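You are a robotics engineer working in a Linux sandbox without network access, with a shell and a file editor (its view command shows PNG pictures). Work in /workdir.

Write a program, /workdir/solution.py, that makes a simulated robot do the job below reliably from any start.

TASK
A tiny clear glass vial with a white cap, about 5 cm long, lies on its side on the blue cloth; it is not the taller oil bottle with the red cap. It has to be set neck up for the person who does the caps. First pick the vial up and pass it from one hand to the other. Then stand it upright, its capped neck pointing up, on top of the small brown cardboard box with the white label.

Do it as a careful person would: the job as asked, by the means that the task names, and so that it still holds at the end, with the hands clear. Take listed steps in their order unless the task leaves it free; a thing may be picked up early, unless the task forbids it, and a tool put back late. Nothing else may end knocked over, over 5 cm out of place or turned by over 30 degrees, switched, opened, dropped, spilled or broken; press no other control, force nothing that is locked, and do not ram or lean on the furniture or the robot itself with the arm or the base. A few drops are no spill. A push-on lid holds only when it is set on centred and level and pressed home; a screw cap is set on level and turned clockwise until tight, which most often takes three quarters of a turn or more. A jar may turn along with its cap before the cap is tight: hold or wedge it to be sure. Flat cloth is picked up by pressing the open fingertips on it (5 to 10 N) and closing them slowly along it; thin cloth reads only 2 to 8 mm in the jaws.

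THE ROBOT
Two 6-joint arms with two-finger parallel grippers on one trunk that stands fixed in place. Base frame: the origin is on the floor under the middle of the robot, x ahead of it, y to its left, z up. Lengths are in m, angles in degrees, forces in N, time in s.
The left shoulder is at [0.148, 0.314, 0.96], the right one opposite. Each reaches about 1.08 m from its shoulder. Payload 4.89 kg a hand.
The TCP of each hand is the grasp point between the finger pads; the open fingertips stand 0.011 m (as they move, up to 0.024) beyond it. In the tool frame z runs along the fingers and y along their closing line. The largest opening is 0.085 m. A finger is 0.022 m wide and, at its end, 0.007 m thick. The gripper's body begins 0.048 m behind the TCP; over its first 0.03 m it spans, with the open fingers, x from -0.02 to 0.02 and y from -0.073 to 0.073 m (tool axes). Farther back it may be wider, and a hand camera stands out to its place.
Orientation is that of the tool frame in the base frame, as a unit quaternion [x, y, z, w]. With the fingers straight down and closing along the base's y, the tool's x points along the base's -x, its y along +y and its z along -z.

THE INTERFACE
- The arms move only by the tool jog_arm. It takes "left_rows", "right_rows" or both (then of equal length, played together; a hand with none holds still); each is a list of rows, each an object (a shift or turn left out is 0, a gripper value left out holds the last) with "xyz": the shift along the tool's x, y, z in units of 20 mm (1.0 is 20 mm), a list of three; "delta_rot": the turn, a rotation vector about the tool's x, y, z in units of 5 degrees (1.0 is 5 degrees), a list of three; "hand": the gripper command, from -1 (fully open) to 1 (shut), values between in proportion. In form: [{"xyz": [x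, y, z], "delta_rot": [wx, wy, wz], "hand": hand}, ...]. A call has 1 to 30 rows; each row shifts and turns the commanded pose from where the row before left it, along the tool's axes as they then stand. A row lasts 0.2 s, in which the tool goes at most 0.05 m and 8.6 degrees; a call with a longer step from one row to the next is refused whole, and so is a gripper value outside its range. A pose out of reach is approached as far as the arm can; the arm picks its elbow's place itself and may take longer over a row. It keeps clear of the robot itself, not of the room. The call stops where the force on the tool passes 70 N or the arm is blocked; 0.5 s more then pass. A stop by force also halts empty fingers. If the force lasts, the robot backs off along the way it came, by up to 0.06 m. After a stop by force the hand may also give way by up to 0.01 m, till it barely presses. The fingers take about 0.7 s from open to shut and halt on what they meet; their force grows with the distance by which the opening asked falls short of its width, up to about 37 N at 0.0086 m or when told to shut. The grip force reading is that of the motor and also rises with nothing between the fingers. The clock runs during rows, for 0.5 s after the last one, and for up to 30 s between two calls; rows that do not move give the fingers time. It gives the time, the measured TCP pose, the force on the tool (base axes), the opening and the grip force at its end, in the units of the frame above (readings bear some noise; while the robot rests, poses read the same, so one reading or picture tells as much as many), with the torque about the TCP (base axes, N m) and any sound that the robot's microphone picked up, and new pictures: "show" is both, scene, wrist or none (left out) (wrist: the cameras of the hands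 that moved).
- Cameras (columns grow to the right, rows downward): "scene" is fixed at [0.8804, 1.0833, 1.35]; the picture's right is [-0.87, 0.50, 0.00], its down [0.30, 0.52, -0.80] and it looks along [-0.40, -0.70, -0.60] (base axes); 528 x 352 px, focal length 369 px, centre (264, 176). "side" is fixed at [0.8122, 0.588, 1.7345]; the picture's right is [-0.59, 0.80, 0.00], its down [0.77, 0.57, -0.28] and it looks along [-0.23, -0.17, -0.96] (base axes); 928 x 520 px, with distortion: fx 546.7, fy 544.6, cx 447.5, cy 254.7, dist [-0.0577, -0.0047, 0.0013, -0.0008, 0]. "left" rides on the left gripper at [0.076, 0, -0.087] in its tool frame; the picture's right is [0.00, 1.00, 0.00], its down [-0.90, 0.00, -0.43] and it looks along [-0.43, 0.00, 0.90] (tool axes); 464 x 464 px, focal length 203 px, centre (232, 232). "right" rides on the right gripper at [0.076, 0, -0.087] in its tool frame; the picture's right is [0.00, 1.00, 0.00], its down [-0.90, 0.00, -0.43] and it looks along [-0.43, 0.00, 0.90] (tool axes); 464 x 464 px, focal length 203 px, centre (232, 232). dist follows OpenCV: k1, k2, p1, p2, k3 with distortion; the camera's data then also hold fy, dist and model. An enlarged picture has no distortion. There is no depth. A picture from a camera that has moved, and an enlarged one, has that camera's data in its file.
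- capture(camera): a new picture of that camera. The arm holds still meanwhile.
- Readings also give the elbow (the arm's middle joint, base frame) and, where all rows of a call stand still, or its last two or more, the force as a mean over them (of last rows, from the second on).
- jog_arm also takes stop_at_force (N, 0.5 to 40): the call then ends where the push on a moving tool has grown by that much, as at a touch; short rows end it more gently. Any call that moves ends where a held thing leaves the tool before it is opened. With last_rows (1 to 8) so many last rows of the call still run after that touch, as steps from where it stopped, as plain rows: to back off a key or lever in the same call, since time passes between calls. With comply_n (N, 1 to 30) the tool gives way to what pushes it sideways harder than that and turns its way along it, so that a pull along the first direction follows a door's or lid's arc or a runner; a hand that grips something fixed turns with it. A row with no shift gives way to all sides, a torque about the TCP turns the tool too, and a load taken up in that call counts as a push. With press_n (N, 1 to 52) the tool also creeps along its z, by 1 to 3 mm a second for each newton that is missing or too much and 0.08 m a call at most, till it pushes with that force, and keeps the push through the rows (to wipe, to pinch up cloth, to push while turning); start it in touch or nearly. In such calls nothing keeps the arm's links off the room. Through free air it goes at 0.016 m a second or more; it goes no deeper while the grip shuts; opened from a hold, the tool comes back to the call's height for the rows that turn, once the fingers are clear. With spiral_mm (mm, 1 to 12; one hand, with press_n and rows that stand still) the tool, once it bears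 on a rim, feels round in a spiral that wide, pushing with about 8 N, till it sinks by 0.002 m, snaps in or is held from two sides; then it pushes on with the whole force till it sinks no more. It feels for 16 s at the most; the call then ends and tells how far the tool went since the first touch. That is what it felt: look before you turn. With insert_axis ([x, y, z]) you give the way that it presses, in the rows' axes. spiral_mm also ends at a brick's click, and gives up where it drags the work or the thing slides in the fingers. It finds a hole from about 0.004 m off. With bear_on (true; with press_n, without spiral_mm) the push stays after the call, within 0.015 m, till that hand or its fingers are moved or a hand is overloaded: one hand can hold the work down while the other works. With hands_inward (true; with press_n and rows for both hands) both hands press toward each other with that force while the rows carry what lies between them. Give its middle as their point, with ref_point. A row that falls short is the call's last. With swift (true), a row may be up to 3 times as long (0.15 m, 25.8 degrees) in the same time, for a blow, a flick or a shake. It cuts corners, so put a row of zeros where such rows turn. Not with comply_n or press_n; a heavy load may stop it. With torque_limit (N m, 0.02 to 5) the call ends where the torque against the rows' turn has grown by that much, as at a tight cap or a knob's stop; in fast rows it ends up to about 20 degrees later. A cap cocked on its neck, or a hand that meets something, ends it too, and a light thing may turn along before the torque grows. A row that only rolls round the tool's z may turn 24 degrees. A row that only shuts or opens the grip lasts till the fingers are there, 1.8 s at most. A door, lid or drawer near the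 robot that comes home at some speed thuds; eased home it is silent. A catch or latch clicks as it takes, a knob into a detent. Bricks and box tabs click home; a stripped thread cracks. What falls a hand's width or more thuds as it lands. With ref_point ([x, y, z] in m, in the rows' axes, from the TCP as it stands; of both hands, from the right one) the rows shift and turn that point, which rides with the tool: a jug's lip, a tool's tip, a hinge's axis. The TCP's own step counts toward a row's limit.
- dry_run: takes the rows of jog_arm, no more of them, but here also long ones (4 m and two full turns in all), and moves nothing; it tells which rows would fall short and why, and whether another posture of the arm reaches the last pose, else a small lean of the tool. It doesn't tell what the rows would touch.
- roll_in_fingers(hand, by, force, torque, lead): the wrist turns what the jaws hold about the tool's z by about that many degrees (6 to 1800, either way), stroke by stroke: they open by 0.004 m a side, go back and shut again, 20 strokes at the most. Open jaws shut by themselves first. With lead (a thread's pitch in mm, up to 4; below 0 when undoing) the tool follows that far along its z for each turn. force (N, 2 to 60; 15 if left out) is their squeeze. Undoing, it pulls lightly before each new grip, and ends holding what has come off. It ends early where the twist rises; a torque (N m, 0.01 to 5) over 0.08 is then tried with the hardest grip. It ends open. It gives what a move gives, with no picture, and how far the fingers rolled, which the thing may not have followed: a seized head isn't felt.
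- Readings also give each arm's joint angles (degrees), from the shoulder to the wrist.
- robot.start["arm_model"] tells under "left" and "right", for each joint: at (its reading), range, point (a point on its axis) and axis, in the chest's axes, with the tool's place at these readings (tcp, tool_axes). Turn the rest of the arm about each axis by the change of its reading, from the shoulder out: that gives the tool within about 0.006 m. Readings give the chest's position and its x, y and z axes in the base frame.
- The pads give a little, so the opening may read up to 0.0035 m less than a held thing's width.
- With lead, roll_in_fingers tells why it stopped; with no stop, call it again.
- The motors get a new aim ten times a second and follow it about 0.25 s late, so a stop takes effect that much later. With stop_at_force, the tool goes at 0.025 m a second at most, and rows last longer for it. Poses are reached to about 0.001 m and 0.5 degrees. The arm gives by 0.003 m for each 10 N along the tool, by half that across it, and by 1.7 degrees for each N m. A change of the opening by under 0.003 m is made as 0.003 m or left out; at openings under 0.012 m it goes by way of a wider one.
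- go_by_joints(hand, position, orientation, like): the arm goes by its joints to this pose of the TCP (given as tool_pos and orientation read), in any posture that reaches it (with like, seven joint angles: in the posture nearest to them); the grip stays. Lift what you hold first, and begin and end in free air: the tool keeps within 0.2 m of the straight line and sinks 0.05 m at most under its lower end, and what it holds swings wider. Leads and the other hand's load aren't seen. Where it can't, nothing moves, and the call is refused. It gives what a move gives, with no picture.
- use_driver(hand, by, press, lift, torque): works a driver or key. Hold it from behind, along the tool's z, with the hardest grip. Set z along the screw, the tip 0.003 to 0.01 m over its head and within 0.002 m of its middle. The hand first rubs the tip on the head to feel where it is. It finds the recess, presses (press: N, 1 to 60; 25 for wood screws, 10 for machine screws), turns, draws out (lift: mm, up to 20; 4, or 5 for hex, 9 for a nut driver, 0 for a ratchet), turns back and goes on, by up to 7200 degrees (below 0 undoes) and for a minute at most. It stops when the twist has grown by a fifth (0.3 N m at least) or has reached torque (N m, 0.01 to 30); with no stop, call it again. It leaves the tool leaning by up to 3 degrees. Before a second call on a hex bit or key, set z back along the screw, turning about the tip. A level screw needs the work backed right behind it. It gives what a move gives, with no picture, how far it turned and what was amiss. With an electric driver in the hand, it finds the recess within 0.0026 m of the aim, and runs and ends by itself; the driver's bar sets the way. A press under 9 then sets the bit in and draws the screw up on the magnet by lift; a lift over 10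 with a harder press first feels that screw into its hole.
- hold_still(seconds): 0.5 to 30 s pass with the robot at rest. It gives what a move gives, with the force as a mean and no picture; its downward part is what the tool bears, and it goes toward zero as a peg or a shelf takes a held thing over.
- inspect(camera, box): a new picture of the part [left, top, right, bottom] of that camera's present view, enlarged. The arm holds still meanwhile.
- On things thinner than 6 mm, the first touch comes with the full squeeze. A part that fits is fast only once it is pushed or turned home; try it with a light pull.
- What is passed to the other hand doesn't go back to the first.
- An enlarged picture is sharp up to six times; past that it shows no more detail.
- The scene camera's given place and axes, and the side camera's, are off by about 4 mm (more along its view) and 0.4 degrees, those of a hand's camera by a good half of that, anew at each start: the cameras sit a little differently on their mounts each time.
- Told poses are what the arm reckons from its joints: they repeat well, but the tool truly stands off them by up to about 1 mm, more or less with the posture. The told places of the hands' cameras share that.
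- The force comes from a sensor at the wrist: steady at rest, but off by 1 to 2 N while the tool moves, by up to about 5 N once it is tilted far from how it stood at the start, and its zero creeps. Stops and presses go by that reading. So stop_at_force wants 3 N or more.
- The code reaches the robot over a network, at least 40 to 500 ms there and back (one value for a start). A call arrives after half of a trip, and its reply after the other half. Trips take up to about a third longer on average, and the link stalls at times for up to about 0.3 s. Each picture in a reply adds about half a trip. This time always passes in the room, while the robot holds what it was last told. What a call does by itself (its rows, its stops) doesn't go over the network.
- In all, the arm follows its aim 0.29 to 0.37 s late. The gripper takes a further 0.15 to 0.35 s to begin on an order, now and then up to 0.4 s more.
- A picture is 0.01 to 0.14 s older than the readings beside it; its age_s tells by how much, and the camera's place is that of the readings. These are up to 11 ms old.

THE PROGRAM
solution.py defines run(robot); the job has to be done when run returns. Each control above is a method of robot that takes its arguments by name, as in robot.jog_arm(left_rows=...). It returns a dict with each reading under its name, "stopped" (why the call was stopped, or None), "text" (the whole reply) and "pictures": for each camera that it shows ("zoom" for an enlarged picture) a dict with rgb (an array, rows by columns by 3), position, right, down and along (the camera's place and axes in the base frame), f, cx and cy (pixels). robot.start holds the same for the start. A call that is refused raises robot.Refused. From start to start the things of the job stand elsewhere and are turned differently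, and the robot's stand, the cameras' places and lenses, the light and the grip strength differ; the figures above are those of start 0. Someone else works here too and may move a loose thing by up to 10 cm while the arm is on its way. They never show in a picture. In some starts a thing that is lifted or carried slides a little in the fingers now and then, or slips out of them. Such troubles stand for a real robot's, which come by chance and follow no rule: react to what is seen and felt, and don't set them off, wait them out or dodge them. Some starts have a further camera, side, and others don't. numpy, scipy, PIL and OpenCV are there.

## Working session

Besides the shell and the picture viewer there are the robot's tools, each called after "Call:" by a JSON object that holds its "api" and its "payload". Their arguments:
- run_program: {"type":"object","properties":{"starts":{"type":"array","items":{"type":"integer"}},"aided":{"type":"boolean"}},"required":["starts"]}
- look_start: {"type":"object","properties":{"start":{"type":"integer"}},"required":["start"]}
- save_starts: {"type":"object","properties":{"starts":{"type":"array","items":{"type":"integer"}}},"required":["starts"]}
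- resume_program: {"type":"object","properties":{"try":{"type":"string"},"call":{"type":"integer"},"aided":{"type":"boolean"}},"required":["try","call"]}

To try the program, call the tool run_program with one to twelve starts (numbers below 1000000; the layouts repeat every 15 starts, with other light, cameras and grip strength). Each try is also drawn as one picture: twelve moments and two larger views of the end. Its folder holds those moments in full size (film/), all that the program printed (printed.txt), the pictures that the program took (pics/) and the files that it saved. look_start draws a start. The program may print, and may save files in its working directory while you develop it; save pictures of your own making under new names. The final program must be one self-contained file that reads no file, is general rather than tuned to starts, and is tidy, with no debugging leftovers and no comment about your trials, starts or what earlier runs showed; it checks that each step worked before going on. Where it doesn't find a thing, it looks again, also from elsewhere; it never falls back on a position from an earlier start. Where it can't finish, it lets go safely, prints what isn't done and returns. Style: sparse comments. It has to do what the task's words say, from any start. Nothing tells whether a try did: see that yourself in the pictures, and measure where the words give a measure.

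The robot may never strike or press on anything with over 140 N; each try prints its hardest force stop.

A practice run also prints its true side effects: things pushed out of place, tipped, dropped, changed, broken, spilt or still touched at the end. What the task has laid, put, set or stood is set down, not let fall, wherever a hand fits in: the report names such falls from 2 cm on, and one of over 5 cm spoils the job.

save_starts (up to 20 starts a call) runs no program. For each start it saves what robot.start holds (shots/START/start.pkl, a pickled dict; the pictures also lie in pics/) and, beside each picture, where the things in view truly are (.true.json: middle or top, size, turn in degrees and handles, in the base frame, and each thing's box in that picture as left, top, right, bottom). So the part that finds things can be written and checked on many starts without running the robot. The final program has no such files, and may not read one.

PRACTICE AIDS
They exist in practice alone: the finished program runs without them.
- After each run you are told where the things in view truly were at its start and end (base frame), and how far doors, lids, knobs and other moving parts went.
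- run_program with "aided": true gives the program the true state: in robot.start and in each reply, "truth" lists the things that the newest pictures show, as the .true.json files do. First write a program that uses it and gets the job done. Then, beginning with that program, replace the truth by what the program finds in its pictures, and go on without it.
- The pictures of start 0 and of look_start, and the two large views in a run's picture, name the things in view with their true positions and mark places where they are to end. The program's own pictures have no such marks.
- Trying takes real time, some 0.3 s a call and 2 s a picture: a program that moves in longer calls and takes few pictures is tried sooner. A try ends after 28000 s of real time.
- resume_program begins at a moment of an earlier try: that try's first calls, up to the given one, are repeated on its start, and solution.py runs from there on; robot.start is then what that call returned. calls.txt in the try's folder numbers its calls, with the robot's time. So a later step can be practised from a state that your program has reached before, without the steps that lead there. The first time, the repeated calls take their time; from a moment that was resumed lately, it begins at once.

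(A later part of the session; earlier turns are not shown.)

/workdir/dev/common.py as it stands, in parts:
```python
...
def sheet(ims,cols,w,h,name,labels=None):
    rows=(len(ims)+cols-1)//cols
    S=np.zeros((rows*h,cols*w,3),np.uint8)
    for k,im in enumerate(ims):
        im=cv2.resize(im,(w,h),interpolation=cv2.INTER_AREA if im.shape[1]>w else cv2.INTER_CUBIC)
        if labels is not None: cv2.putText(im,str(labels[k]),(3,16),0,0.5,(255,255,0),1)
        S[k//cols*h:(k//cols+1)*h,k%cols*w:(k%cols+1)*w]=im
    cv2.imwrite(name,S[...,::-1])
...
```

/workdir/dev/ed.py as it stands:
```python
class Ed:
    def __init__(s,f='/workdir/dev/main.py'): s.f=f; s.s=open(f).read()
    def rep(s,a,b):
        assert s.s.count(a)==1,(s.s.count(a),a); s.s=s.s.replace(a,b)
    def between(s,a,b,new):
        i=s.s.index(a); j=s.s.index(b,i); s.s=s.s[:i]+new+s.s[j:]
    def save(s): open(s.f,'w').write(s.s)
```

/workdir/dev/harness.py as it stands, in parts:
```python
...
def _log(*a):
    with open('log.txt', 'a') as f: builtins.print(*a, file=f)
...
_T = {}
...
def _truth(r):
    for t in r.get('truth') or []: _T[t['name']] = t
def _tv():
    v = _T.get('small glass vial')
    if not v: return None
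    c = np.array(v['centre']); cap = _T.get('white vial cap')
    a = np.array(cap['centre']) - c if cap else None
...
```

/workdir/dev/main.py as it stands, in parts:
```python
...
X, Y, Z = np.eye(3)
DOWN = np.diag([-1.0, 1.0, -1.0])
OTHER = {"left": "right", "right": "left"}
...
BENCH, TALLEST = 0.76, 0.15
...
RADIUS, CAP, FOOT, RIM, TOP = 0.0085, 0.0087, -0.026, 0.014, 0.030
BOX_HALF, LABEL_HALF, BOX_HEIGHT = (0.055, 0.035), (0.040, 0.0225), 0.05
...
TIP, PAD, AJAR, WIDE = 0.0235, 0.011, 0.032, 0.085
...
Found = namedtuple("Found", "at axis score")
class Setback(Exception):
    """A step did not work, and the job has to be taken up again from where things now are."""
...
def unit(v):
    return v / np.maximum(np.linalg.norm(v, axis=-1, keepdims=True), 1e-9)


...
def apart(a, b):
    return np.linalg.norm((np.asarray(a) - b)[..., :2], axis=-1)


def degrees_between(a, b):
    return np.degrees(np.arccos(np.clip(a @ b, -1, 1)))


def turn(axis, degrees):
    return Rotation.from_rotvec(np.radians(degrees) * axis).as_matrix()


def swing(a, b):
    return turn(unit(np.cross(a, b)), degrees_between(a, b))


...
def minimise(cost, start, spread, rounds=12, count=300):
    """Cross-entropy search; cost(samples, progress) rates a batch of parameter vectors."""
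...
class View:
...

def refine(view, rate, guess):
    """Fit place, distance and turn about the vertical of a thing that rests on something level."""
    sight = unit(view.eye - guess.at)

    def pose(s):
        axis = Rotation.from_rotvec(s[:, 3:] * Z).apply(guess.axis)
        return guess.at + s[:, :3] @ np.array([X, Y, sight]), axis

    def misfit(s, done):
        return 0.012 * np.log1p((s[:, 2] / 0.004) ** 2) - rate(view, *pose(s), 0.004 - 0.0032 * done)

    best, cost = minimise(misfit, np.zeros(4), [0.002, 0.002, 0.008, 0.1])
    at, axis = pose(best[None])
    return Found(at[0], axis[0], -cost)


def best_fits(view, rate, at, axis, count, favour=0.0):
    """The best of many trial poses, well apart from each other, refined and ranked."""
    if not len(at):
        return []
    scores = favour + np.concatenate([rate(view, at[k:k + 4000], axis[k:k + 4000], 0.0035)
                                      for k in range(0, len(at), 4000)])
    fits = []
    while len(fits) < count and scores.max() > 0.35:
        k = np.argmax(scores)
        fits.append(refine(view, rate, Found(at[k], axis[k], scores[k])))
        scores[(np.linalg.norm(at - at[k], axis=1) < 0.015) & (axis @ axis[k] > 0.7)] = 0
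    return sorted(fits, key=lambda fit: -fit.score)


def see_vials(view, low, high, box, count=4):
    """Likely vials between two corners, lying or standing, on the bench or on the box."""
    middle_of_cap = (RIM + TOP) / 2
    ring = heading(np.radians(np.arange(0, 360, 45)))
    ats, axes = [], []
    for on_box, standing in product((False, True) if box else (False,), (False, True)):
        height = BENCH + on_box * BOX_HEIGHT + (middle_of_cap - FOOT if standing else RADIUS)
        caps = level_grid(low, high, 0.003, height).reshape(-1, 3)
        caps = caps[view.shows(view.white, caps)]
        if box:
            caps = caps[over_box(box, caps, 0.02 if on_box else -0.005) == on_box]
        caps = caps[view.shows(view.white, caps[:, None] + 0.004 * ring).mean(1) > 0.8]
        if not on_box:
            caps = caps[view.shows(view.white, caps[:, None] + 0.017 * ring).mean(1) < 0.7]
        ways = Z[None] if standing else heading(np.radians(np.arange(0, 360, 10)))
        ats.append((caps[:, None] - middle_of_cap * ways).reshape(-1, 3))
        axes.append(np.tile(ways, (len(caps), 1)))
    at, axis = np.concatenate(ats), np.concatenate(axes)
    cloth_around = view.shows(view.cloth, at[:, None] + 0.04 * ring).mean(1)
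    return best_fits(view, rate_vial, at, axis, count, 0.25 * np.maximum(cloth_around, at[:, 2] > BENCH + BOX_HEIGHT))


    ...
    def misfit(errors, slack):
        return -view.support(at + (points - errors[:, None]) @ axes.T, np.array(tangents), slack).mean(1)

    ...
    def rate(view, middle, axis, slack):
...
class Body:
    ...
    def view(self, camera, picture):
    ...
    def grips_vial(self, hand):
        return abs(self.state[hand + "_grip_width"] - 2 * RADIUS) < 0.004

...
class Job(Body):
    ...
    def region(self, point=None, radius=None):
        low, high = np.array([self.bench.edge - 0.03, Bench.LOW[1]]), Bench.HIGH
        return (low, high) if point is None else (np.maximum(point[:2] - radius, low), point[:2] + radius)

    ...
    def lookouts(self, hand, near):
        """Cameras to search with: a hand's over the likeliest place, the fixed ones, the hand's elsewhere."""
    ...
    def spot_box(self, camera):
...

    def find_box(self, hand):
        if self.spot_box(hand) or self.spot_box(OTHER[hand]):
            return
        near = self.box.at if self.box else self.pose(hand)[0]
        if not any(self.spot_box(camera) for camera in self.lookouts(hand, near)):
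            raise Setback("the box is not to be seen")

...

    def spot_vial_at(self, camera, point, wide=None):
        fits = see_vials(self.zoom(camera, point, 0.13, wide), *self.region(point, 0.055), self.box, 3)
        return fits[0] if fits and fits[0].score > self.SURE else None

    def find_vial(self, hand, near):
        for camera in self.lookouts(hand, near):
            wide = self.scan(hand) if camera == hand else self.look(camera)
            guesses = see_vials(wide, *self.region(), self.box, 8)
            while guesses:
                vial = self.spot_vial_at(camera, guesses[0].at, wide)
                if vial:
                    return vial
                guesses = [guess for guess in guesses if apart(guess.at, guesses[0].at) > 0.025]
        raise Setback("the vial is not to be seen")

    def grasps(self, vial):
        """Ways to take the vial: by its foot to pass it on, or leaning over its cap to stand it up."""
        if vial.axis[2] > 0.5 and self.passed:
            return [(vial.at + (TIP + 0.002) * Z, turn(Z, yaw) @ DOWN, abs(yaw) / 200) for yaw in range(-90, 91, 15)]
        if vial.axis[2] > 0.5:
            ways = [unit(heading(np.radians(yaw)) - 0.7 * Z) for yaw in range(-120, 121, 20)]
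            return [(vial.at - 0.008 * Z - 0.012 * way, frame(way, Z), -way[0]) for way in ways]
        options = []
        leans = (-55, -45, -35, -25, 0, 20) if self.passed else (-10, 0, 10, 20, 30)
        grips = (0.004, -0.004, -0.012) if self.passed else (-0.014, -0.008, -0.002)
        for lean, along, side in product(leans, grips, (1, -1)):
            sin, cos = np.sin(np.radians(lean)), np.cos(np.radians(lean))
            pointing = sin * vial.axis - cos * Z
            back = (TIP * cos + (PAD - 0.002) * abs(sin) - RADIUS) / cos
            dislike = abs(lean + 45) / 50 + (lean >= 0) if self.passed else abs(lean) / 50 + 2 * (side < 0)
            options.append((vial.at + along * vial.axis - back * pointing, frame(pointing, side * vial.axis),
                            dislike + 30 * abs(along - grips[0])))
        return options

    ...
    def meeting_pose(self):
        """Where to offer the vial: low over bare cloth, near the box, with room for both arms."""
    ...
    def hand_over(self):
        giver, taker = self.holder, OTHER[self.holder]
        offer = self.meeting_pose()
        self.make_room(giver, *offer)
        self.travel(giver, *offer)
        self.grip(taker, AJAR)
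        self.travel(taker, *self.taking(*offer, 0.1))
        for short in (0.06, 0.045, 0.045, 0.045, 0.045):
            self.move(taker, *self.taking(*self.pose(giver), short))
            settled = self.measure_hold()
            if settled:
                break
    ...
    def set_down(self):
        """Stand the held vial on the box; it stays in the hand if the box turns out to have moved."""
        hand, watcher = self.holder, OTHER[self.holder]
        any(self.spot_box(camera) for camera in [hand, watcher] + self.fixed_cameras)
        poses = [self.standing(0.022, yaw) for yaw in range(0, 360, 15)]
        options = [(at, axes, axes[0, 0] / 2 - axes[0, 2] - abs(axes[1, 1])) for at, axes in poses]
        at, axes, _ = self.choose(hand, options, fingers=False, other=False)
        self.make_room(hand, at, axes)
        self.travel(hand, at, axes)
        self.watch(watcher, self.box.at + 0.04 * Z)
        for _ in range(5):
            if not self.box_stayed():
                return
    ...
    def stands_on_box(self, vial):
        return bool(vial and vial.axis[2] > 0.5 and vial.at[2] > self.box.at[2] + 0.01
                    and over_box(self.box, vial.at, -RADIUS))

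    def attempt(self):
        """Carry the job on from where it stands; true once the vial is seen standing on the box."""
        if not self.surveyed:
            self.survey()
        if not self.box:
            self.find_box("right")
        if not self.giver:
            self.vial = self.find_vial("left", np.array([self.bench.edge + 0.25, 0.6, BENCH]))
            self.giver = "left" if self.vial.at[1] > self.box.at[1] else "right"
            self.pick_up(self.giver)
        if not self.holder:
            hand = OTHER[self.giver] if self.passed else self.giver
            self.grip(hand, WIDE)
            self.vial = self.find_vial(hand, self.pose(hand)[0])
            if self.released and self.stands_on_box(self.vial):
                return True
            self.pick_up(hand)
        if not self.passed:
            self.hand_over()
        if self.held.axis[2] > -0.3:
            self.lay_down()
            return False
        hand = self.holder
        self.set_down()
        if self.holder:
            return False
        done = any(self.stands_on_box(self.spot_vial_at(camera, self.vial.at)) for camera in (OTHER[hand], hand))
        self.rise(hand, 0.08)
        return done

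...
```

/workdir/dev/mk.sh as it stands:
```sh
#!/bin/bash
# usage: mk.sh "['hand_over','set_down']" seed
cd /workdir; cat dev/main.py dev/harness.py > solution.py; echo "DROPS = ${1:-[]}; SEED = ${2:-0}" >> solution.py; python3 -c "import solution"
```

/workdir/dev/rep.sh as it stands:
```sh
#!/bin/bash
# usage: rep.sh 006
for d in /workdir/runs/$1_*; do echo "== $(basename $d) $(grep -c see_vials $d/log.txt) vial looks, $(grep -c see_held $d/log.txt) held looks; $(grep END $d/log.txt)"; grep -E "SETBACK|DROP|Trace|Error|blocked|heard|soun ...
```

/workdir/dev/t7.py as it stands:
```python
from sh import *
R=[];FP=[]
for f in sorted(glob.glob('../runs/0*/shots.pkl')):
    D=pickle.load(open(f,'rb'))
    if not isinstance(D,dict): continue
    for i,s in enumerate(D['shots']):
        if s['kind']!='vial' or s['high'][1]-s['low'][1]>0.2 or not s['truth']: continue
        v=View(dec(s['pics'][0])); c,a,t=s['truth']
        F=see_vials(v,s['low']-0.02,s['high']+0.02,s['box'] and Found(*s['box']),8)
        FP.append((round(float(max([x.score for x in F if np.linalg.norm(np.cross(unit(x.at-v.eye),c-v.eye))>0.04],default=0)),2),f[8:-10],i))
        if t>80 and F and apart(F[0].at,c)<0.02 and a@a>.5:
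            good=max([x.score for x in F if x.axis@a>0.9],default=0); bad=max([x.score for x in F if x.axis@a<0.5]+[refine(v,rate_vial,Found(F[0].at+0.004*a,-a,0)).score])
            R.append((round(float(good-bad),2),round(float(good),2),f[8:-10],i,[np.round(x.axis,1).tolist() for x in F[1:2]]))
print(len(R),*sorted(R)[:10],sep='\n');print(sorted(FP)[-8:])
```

Call:
{"api": "run_program", "payload": {"starts": [44,46], "aided": true}}

```text
start 44: the program ran to its end; ended at 543 s after 549 calls; force stops 0; side effects: none; picture: runs/012_start44/film.png
truly, at the start (base frame, m): small glass vial middle [0.671, 0.726, 0.768], turned 95.0 degrees; sealed box of earth screws middle [0.594, 0.007, 0.785], turned 59.0 degrees; steel bracket middle [0.8, -0.122, 0.781], turned -157.0 degrees; steel bracket middle [0.807, -0.148, 0.802], turned -140.0 degrees; steel bracket middle [0.782, -0.162, 0.774], turned -50.0 degrees; phone middle [0.549, 0.564, 0.764], turned -90.0 degrees; steel bracket middle [0.819, -0.162, 0.78], turned -176.0 degrees; glasses case lid middle [0.532, 0.65, 0.783], turned to -0.0 degrees (shut 0.0, open 115.0); steel bracket middle [0.843, -0.137, 0.77], turned -107.0 degrees; steel bracket middle [0.834, -0.18, 0.793], turned -23.0 degrees; glasses case middle [0.532, 0.65, 0.767], turned -91.0 degrees; steel bracket middle [0.762, 0.264, 0.77], turned -45.0 degrees; steel bracket middle [0.811, -0.242, 0.778], turned 32.0 degrees; steel bracket middle [0.896, -0.136, 0.77], turned -103.0 degrees; bent steel bracket middle [0.831, -0.253, 0.782], turned -48.0 degrees; steel bracket middle [0.787, 0.3, 0.77], turned 136.0 degrees
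truly, at the end (base frame, m): small glass vial middle [0.606, 0.188, 0.787], turned 152.0 degrees; sealed box of earth screws middle [0.594, 0.007, 0.785], turned 59.0 degrees; steel bracket middle [0.745, 0.446, 0.816], turned -44.0 degrees; steel bracket middle [0.763, 0.473, 0.813], turned -31.0 degrees; steel bracket middle [0.775, 0.409, 0.808], turned -74.0 degrees; phone middle [0.549, 0.564, 0.764], turned -90.0 degrees; steel bracket middle [0.789, 0.436, 0.819], turned -34.0 degrees; steel bracket middle [0.782, -0.162, 0.774], turned -50.0 degrees; white vial cap middle [0.606, 0.193, 0.809], turned 152.0 degrees; steel bracket middle [0.777, 0.447, 0.787], turned -41.0 degrees; steel bracket middle [0.807, -0.148, 0.802], turned -140.0 degrees; steel bracket middle [0.792, 0.423, 0.794], turned -36.0 degrees; steel bracket middle [0.811, -0.242, 0.778], turned 32.0 degrees; steel bracket middle [0.8, 0.391, 0.795], turned -28.0 degrees; steel bracket middle [0.816, 0.432, 0.806], turned -25.0 degrees; steel bracket middle [0.8, -0.122, 0.781], turned -157.0 degrees
truly, parts that move: glasses case lid turns from 0 (shut) to 115 (open) degrees: -0 at the start, -0 to -0 on the way, -0 at the end; door key turns from -35 (shut) to 35 (open) degrees: -0 at the start, -0 to -0 on the way, -0 at the end; padlock key turns from -35 (shut) to 35 (open) degrees: 0 at the start, 0 to 0 on the way, 0 at the end; locker key turns from -35 (shut) to 35 (open) degrees: -0 at the start, -0 to -0 on the way, -0 at the end; red key fob turns from -35 (shut) to 35 (open) degrees: 0 at the start, 0 to 0 on the way, 0 at the end; phone volume key slides from 0 (shut) to 1 (open) mm: -0 at the start, -0 to -0 on the way, -0 at the end; bent bracket ear turns from 0 (shut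) to 45 (open) degrees: 24 at the start, 24 to 24 on the way, 24 at the end
Setback: the vial slipped out of the fingers.
Setback: the vial is no longer where it was.
Setback: the vial is not to be seen.
Setback: the vial is not to be seen.
Setback: the vial is no longer where it was.
Setback: the vial is not to be seen.
Setback: the vial is not to be seen.
Setback: the vial is not to be seen.
Setback: the vial is not to be seen.
Setback: the vial is not to be seen.
Not done: standing the vial on the box.

start 46: the program ran to its end; ended at 170 s after 99 calls; force stops 0; side effects: none; picture: runs/012_start46/film.png
truly, at the start (base frame, m): small glass vial middle [0.671, 0.726, 0.768], turned 95.0 degrees; sealed box of earth screws middle [0.506, 0.208, 0.785], turned -53.0 degrees; phone middle [0.549, 0.564, 0.764], turned -89.0 degrees; steel bracket middle [0.8, -0.121, 0.781], turned -157.0 degrees; glasses case lid middle [0.531, 0.65, 0.783], turned to -0.0 degrees (shut 0.0, open 115.0); steel bracket middle [0.807, -0.147, 0.802], turned -140.0 degrees; steel bracket middle [0.782, -0.162, 0.774], turned -50.0 degrees; glasses case middle [0.531, 0.65, 0.767], turned -90.0 degrees; steel bracket middle [0.819, -0.161, 0.78], turned -176.0 degrees; steel bracket middle [0.843, -0.137, 0.77], turned -107.0 degrees; steel bracket middle [0.762, 0.264, 0.77], turned -45.0 degrees; steel bracket middle [0.811, -0.242, 0.778], turned 32.0 degrees; folded tissue middle [0.516, 0.762, 0.766], its own corners [[0.476, 0.789, 0.76], [0.475, 0.787, 0.761], [0.475, 0.785, 0.761], [0.479, 0.79, 0.762]], 27% lying open; cotton swab middle [0.589, 0.718, 0.762], turned 170.0 degrees; steel bracket middle [0.896, -0.136, 0.77], turned -103.0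 degrees; padlock key middle [0.575, 0.738, 0.761], turned to 0.0 degrees (shut -35.0, open 35.0)
truly, at the end (base frame, m): small glass vial middle [0.485, 0.148, 0.836], turned 118.0 degrees; sealed box of earth screws middle [0.484, 0.147, 0.785], turned -54.0 degrees; white vial cap middle [0.485, 0.148, 0.858], turned 118.0 degrees; steel bracket middle [0.762, 0.264, 0.77], turned -45.0 degrees; phone middle [0.549, 0.564, 0.764], turned -89.0 degrees; steel bracket middle [0.745, 0.446, 0.816], turned -44.0 degrees; steel bracket middle [0.786, 0.3, 0.77], turned 136.0 degrees; steel bracket middle [0.775, 0.409, 0.808], turned -74.0 degrees; steel bracket middle [0.763, 0.473, 0.813], turned -31.0 degrees; steel bracket middle [0.8, 0.391, 0.795], turned -28.0 degrees; steel bracket middle [0.789, 0.436, 0.819], turned -34.0 degrees; steel bracket middle [0.777, 0.447, 0.787], turned -41.0 degrees; steel bracket middle [0.792, 0.423, 0.794], turned -36.0 degrees; steel bracket middle [0.816, 0.432, 0.806], turned -25.0 degrees; glasses case lid middle [0.531, 0.65, 0.783], turned to -0.0 degrees (shut 0.0, open 115.0); steel bracket middle [0.803, 0.466, 0.788], turned -50.0 degrees
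truly, parts that move: glasses case lid turns from 0 (shut) to 115 (open) degrees: -0 at the start, -0 to -0 on the way, -0 at the end; padlock key turns from -35 (shut) to 35 (open) degrees: 0 at the start, 0 to 0 on the way, 0 at the end; door key turns from -35 (shut) to 35 (open) degrees: -0 at the start, -0 to -0 on the way, -0 at the end; locker key turns from -35 (shut) to 35 (open) degrees: -0 at the start, -0 to -0 on the way, -0 at the end; red key fob turns from -35 (shut) to 35 (open) degrees: 0 at the start, 0 to 0 on the way, 0 at the end; phone volume key slides from 0 (shut) to 1 (open) mm: -0 at the start, -0 to -0 on the way, -0 at the end; phone power key slides from 0 (shut) to 1 (open) mm: -0 at the start, -0 to -0 on the way, -0 at the end
Setback: the vial slipped out of the fingers.
Done: the vial was passed from hand to hand and stands cap up on the box.
```

```bash
cd /workdir; grep -n "see_box\|DROP\|^set_down\|^pick_up\|^lay" runs/012_start46/log.txt | cut -c1-130; sed -n '/DROP/,$p' runs/012_start44/log.txt | grep -v "see_box\|^attempt\|^regroup\|jog" | cut -c1-140 | head -8; cd dev; python3 sh.py /tmp/a.png 4 330 012_start44:$(sed -n '/DROP/,$p' ../runs/012_start44/log.txt | grep -o "see_vials #[0-9]*" | head -4 | cut -d'#' -f2 | paste -sd,)
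```

```text
7:  see_box #0 0.2s [0.5049, 0.2064, 0.8094] [-0.6, 0.8, 0.0] 0.74 ERR [-1.1, -1.6, -0.6]
12:pick_up left edge 0.402 vial ([0.671, 0.726, 0.768], [-1.0, -0.09, 0.0])
33:set_down  edge 0.402 vial ([0.561, 0.361, 0.813], [0.0, -0.75, 0.66])
34:  see_box #5 0.1s None ERR None
35:  see_box #6 0.3s [0.5094, 0.207, 0.8114] [-0.58, 0.81, 0.0] 0.52 ERR [3.4, -1.0, 1.4]
36:### DROP right [0.5257, 0.2329, 0.8991] (array([0.561, 0.261, 0.768]), array([0.86452993, 0.50051733, 0.04550158]), 90)
47:pick_up right edge 0.402 vial ([0.561, 0.261, 0.768], [0.86, 0.5, 0.05])
57:lay_down  edge 0.402 vial ([0.561, 0.261, 0.808], [0.87, 0.5, 0.0])
68:pick_up right edge 0.402 vial ([0.683, 0.159, 0.768], [-0.26, -0.96, 0.0])
78:set_down  edge 0.402 vial ([0.682, 0.159, 0.808], [-0.26, -0.96, 0.0])
79:  see_box #13 0.0s None ERR None
80:  see_box #14 0.5s [0.4869, 0.1445, 0.8107] [-0.58, 0.81, 0.0] 0.78 ERR [2.9, -2.5, 0.7]
83:  see_box #15 0.3s [0.4864, 0.1478, 0.813] [-0.59, 0.81, 0.0] 0.82 ERR [2.4, 0.8, 3.0]
87:  see_box #17 0.3s [0.4863, 0.1466, 0.8109] [-0.59, 0.81, 0.0] 0.76 ERR [2.3, -0.4, 0.9]
### DROP right [0.6055, 0.152, 0.8442] (array([0.606, 0.188, 0.787]), array([0.        , 0.2216211 , 0.97513286]), 13)
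SETBACK the vial slipped out of the fingers
find_vial right edge 0.402 vial ([0.606, 0.188, 0.787], [0.0, 0.22, 0.98])
  see_vials #8 0.7s wide [0.5874, 0.0297, 0.8182] [-0.52, -0.86, 0.0] 0.51 [0.5, 0.47, 0.45, 0.41, 0.38, 0.33, 0.33] ERR [-18.6, -158.3, 31.
  see_vials #9 0.2s zoom [0.5856, 0.0258, 0.8176] [0.52, 0.86, 0.0] 0.50 [0.43, 0.34] ERR [-20.4, -162.2, 30.6]
  see_vials #10 0.2s zoom [0.5856, 0.0257, 0.8172] [0.52, 0.86, 0.0] 0.50 [0.43, 0.42] ERR [-20.4, -162.3, 30.2]
  see_vials #11 0.2s zoom [0.5854, 0.0261, 0.8182] [0.52, 0.86, 0.0] 0.49 [0.33, 0.32] ERR [-20.6, -161.9, 31.2]
  see_vials #12 0.1s zoom [0.604, 0.1904, 0.7969] [0.0, 0.0, 1.0] 0.34 [0.28, 0.26] ERR [-2.0, 2.4, 9.9]
```

View /tmp/a.png

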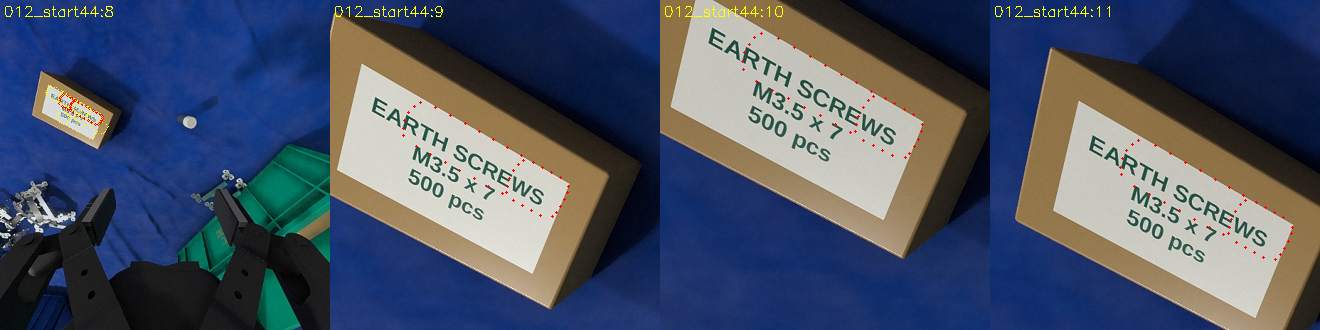

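```bash
cd /workdir; sed -n '47,80p' runs/012_start46/log.txt | sed 's/ el .*\] / /' | grep -v see_ | cut -c1-110; cd dev;  python3 - <<'E'
from sh import *
fs=sorted(glob.glob('../runs/012_start46/pics/*.png')); fs=[f for f in fs if 'zoom' not in f]
sel=fs[-13:-1]
sheet([cv2.imread(f)[...,::-1].copy() for f in sel],6,240,240,'/tmp/a.png',[f.split('/')[-1] for f in sel])
E
```

```text
pick_up right edge 0.402 vial ([0.561, 0.261, 0.768], [0.86, 0.5, 0.05])
    jog right 1 t 78.4 [0.5656, 0.2326, 0.9595] w 0.032 F [0.0, 0.4, -0.6] None 
    jog right 6 t 80.9 [0.5626, 0.2638, 0.8442] w 0.032 F [0.4, -0.3, 0.3] None 
    jog right 2 t 83.4 [0.5625, 0.2629, 0.8336] w 0.032 F [-0.4, -0.4, 0.2] None 
    jog right 10 t 86.3 [0.5628, 0.2633, 0.7888] w 0.032 F [-0.1, 0.3, 0.7] None 
    jog right 6 t 88.5 [0.5628, 0.2629, 0.7833] w 0.032 F [0.1, 0.0, 0.9] STOP stopped in row 6 (right hand): 
    jog right 2 t 89.8 [0.5628, 0.2632, 0.7856] w 0.032 F [-0.1, -0.4, 0.2] None 
    jog right 1 t 91.5 [0.5628, 0.2632, 0.7856] w 0.0153 F [-0.4, 0.1, 0.0] None 
    jog right 6 t 93.7 [0.5627, 0.2626, 0.8254] w 0.0153 F [0.0, -0.2, -0.4] None 
lay_down  edge 0.402 vial ([0.561, 0.261, 0.808], [0.87, 0.5, 0.0])
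    jog right 23 t 99.8 [0.6819, 0.156, 0.8364] w 0.0143 F [-0.1, 0.0, -0.1] None 
    jog right 28 t 105.6 [0.6818, 0.1563, 0.7852] w 0.0143 F [-0.1, 0.0, 0.7] STOP stopped in row 25 (right ha
    jog right 1 t 108.6 [0.6818, 0.1563, 0.7852] w 0.0323 F [0.0, 0.0, 0.4] None 
    jog right 9 t 111.3 [0.6815, 0.1563, 0.865] w 0.0323 F [0.2, -0.1, -0.6] None 
attempt  edge 0.402 vial ([0.683, 0.159, 0.768], [-0.26, -0.96, 0.0])
    jog right 1 t 113.3 [0.6815, 0.1563, 0.8649] w 0.0847 F [0.0, -0.2, -0.3] None 
find_vial right edge 0.402 vial ([0.683, 0.159, 0.768], [-0.26, -0.96, 0.0])
    jog right 18 t 117.8 [0.672, 0.1562, 0.9598] w 0.0847 F [0.2, 0.0, 0.0] None 
pick_up right edge 0.402 vial ([0.683, 0.159, 0.768], [-0.26, -0.96, 0.0])
    jog right 1 t 121.6 [0.6722, 0.1562, 0.9597] w 0.0323 F [-0.1, -0.3, -0.3] None 
    jog right 25 t 128.0 [0.6761, 0.1408, 0.8434] w 0.0323 F [-1.1, -0.3, 0.3] None 
    jog right 2 t 130.4 [0.6772, 0.1407, 0.8325] w 0.0323 F [-0.8, -0.5, 0.7] None 
    jog right 10 t 133.3 [0.6774, 0.1407, 0.7889] w 0.0323 F [-1.1, -0.2, 0.6] None 
    jog right 7 t 135.4 [0.6775, 0.1406, 0.7842] w 0.0326 F [-1.5, -0.1, 1.5] STOP stopped in row 7 (right han
    jog right 2 t 136.8 [0.6773, 0.1405, 0.7861] w 0.0323 F [-1.2, -0.1, 0.2] None 
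    jog right 1 t 138.3 [0.6773, 0.1406, 0.7862] w 0.0167 F [-1.1, -0.2, 0.4] None 
    jog right 6 t 140.4 [0.6772, 0.1406, 0.8255] w 0.0167 F [-1.6, -0.4, 0.3] None 
set_down  edge 0.402 vial ([0.682, 0.159, 0.808], [-0.26, -0.96, 0.0])
```

View /tmp/a.png

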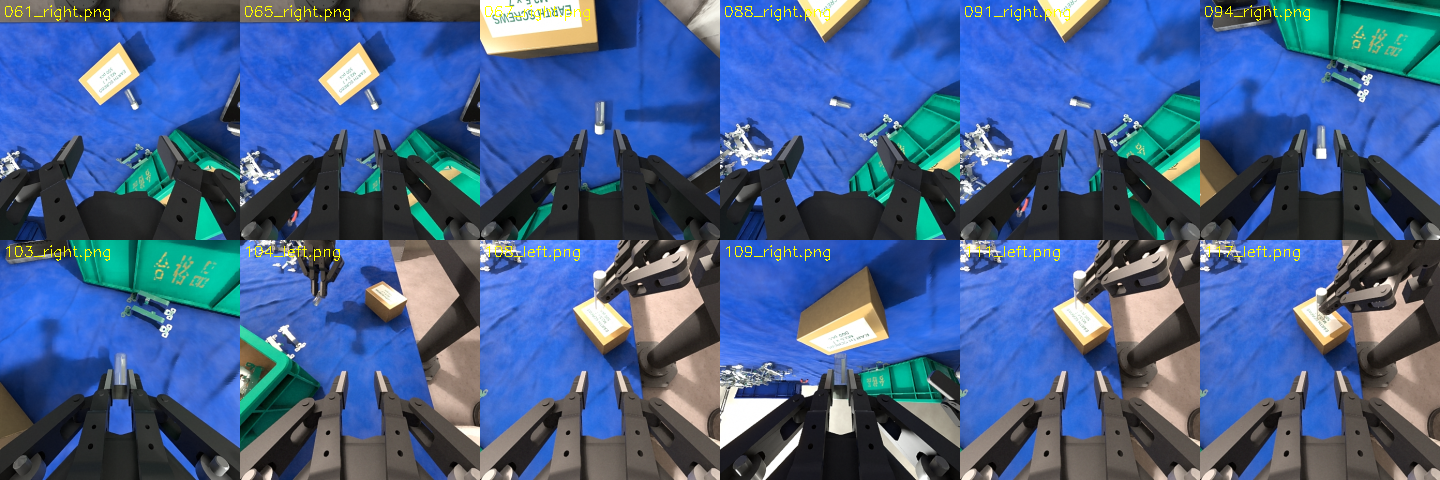

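```bash
cd /workdir/dev && python3 - <<'E'
from ed import Ed
e=Ed()
e.between("def refine(","    def misfit(s, done):\n        return 0.012",'''def refine(view, rate, guess):
    """Fit the place, distance and turn of a resting thing, and its lean too if it stands on end."""
    shifts = np.array([X, Y, unit(view.eye - guess.at)])
    standing = guess.axis[2] > 0.5
    swings = np.array([X, Y] if standing else [np.cross(Z, guess.axis), np.zeros(3)])

    def pose(s):
        return guess.at + s[:, :3] @ shifts, unit(guess.axis + s[:, 3:] @ swings)

''')
e.between("    def misfit(s, done):\n        return 0.012","    at, axis = pose(best[None])\n    return Found(at[0], axis[0], -cost)",'''    def misfit(s, done):
        at, axis = pose(s)
        oddness = np.log1p((s[:, 2] / 0.004) ** 2) + standing * np.log1p((apart(axis, Z) / 0.04) ** 2)
        return 0.012 * oddness - rate(view, at, axis, 0.004 - 0.0032 * done)

    best, cost = minimise(misfit, np.zeros(5), [0.002, 0.002, 0.008, 0.1, 0.1], count=400)
''')
e.rep('''def best_fits(view, rate, at, axis, count, favour=0.0):
    """The best of many trial poses, well apart from each other, refined and ranked."""''','''def best_fits(view, rate, at, axis, count, favour=0.0, spacing=0.015):
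    """The best of many trial poses, well apart from each other, refined and ranked."""''')
e.rep("scores[(np.linalg.norm(at - at[k], axis=1) < 0.015) & (axis @ axis[k] > 0.7)] = 0","scores[np.linalg.norm(np.c_[at - at[k], 0.02 * (axis - axis[k])], axis=1) < spacing] = 0")
e.rep("def see_vials(view, low, high, box, count=4):","def see_vials(view, low, high, box, count, spacing):")
e.rep("ways = Z[None] if standing","ways = unit(np.vstack([Z, Z + 0.2 * ring])) if standing")
e.rep('''    return best_fits(view, rate_vial, at, axis, count, 0.25 * np.maximum(cloth_around, at[:, 2] > BENCH + BOX_HEIGHT))
''','''    favour = 0.25 * np.maximum(cloth_around, at[:, 2] > BENCH + BOX_HEIGHT)
    return best_fits(view, rate_vial, at, axis, count, favour, spacing)
''')
e.rep("*self.region(point, 0.055), self.box, 3)","*self.region(point, 0.055), self.box, 4, 0.015)")
e.between("            guesses = see_vials(wide","        raise Setback(\"the vial is not to be seen\")",'''            for guess in see_vials(wide, *self.region(), self.box, 6, 0.045):
                vial = self.spot_vial_at(camera, guess.at, wide)
                if vial:
                    return vial
''')
e.rep('''            return [(vial.at + (TIP + 0.002) * Z, turn(Z, yaw) @ DOWN, abs(yaw) / 200) for yaw in range(-90, 91, 15)]
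''','''            at, lean = vial.at + (TIP + 0.002) * vial.axis, swing(Z, vial.axis)
            return [(at, lean @ turn(Z, yaw) @ DOWN, abs(yaw) / 200) for yaw in range(-90, 91, 15)]
''')
e.rep("vial and vial.axis[2] > 0.5 and vial.at[2]","vial and degrees_between(vial.axis, Z) < 8 and vial.at[2]")
e.rep('''abs(self.state[hand + "_grip_width"] - 2 * RADIUS) < 0.004''','''-0.0055 < self.state[hand + "_grip_width"] - 2 * RADIUS < 0.004''')
e.between("    def find_box(","    def spot_vial_at",'''    def glance_at_box(self, hand):
        return any(self.spot_box(camera) for camera in [hand, OTHER[hand]] + self.fixed_cameras)

    def find_box(self, hand):
        near = self.box.at if self.box else self.pose(hand)[0]
        if not (self.glance_at_box(hand) or any(self.spot_box(camera) for camera in self.lookouts(hand, near))):
            raise Setback("the box is not to be seen")

    def box_stayed(self):
        """Look at the box again; true if it is where it was last seen."""
        place = self.box.at
        if not self.glance_at_box(OTHER[self.holder]):
            self.find_box(self.holder)
            return False
        return apart(place, self.box.at) < 0.015

''')
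e.rep("        any(self.spot_box(camera) for camera in [hand, watcher] + self.fixed_cameras)\n","        self.glance_at_box(watcher)\n")
e.rep('''        offer = self.meeting_pose()
''','''        self.glance_at_box(taker)
        offer = self.meeting_pose()
''')
e.rep('''            if self.released and self.stands_on_box(self.vial):
''','''            self.glance_at_box(hand)
            if self.released and self.stands_on_box(self.vial):
''')
e.rep('''        hand = self.holder
        here, axes = self.pose(hand)
''','''        hand = self.holder
        self.glance_at_box(hand)
        here, axes = self.pose(hand)
''')
e.save()
h=Ed('harness.py')
h.rep("    for t in r.get('truth') or []: _T[t['name']] = t\n","""    for t in r.get('truth') or []:
        o = _T.get(t['name'])
        if o and 'bracket' not in t['name'] and 'vial' not in t['name'] and 'centre' in t and apart(o['centre'], t['centre']) > 0.008: _log('### MOVED', t['name'], o['centre'], t['centre'])
        _T[t['name']] = t
""")
h.save()
E
sed -i 's/SETBACK|DROP/SETBACK|MOVED|DROP/' rep.sh; sed -i "s/Found(\*s\['box'\]),8)/Found(*s['box']),8,0.015)/; s/enumerate(D\['shots'\])/enumerate(D['shots'][:150])/" t7.py; python3 t7.py | sed -n '1,3p;$p'; cd ..; bash dev/mk.sh "['set_down']" 2
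```

```text
82
(0.32, 0.96, '011_start44', 19, [[-0.1, -0.2, 1.0]])
(0.32, 0.97, '011_start44', 27, [[-0.1, -0.2, 1.0]])
[(0.56, '012_start44', 60), (0.56, '012_start44', 104), (0.57, '012_start44', 53), (0.59, '011_start46', 41), (0.63, '011_start46', 10), (0.63, '012_start44', 109), (0.65, '005_start0', 7), (0.66, '012_start44', 57)]
```

Call:
{"api": "run_program", "payload": {"starts": [44], "aided": true}}

```text
start 44: the program ran to its end; ended at 121 s after 84 calls; force stops 0; side effects: none; picture: runs/013_start44/film.png
truly, at the start (base frame, m): small glass vial middle [0.671, 0.726, 0.768], turned 95.0 degrees; sealed box of earth screws middle [0.594, 0.007, 0.785], turned 59.0 degrees; steel bracket middle [0.8, -0.122, 0.781], turned -157.0 degrees; steel bracket middle [0.807, -0.148, 0.802], turned -140.0 degrees; steel bracket middle [0.782, -0.162, 0.774], turned -50.0 degrees; phone middle [0.549, 0.564, 0.764], turned -90.0 degrees; steel bracket middle [0.819, -0.162, 0.78], turned -176.0 degrees; glasses case lid middle [0.532, 0.65, 0.783], turned to -0.0 degrees (shut 0.0, open 115.0); steel bracket middle [0.843, -0.137, 0.77], turned -107.0 degrees; steel bracket middle [0.834, -0.18, 0.793], turned -23.0 degrees; glasses case middle [0.532, 0.65, 0.767], turned -91.0 degrees; steel bracket middle [0.762, 0.264, 0.77], turned -45.0 degrees; steel bracket middle [0.811, -0.242, 0.778], turned 32.0 degrees; steel bracket middle [0.896, -0.136, 0.77], turned -103.0 degrees; bent steel bracket middle [0.831, -0.253, 0.782], turned -48.0 degrees; steel bracket middle [0.787, 0.3, 0.77], turned 136.0 degrees
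truly, at the end (base frame, m): small glass vial middle [0.593, 0.007, 0.836], turned 152.0 degrees; sealed box of earth screws middle [0.594, 0.007, 0.785], turned 59.0 degrees; white vial cap middle [0.593, 0.007, 0.858], turned 152.0 degrees; steel bracket middle [0.762, 0.264, 0.77], turned -45.0 degrees; steel bracket middle [0.787, 0.3, 0.77], turned 136.0 degrees; steel bracket middle [0.775, 0.409, 0.808], turned -74.0 degrees; steel bracket middle [0.8, 0.391, 0.795], turned -28.0 degrees; steel bracket middle [0.8, -0.122, 0.781], turned -157.0 degrees; steel bracket middle [0.745, 0.446, 0.816], turned -44.0 degrees; steel bracket middle [0.807, -0.148, 0.802], turned -140.0 degrees; steel bracket middle [0.782, -0.162, 0.774], turned -50.0 degrees; steel bracket middle [0.792, 0.423, 0.794], turned -36.0 degrees; steel bracket middle [0.789, 0.436, 0.819], turned -34.0 degrees; steel bracket middle [0.777, 0.447, 0.787], turned -41.0 degrees; steel bracket middle [0.819, -0.162, 0.78], turned -176.0 degrees; steel bracket middle [0.816, 0.432, 0.806], turned -25.0 degrees
truly, parts that move: glasses case lid turns from 0 (shut) to 115 (open) degrees: -0 at the start, -0 to -0 on the way, -0 at the end; door key turns from -35 (shut) to 35 (open) degrees: -0 at the start, -0 to -0 on the way, -0 at the end; padlock key turns from -35 (shut) to 35 (open) degrees: 0 at the start, 0 to 0 on the way, 0 at the end; locker key turns from -35 (shut) to 35 (open) degrees: -0 at the start, -0 to -0 on the way, -0 at the end; red key fob turns from -35 (shut) to 35 (open) degrees: 0 at the start, 0 to 0 on the way, 0 at the end
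Setback: the vial slipped out of the fingers.
Done: the vial was passed from hand to hand and stands cap up on the box.
```

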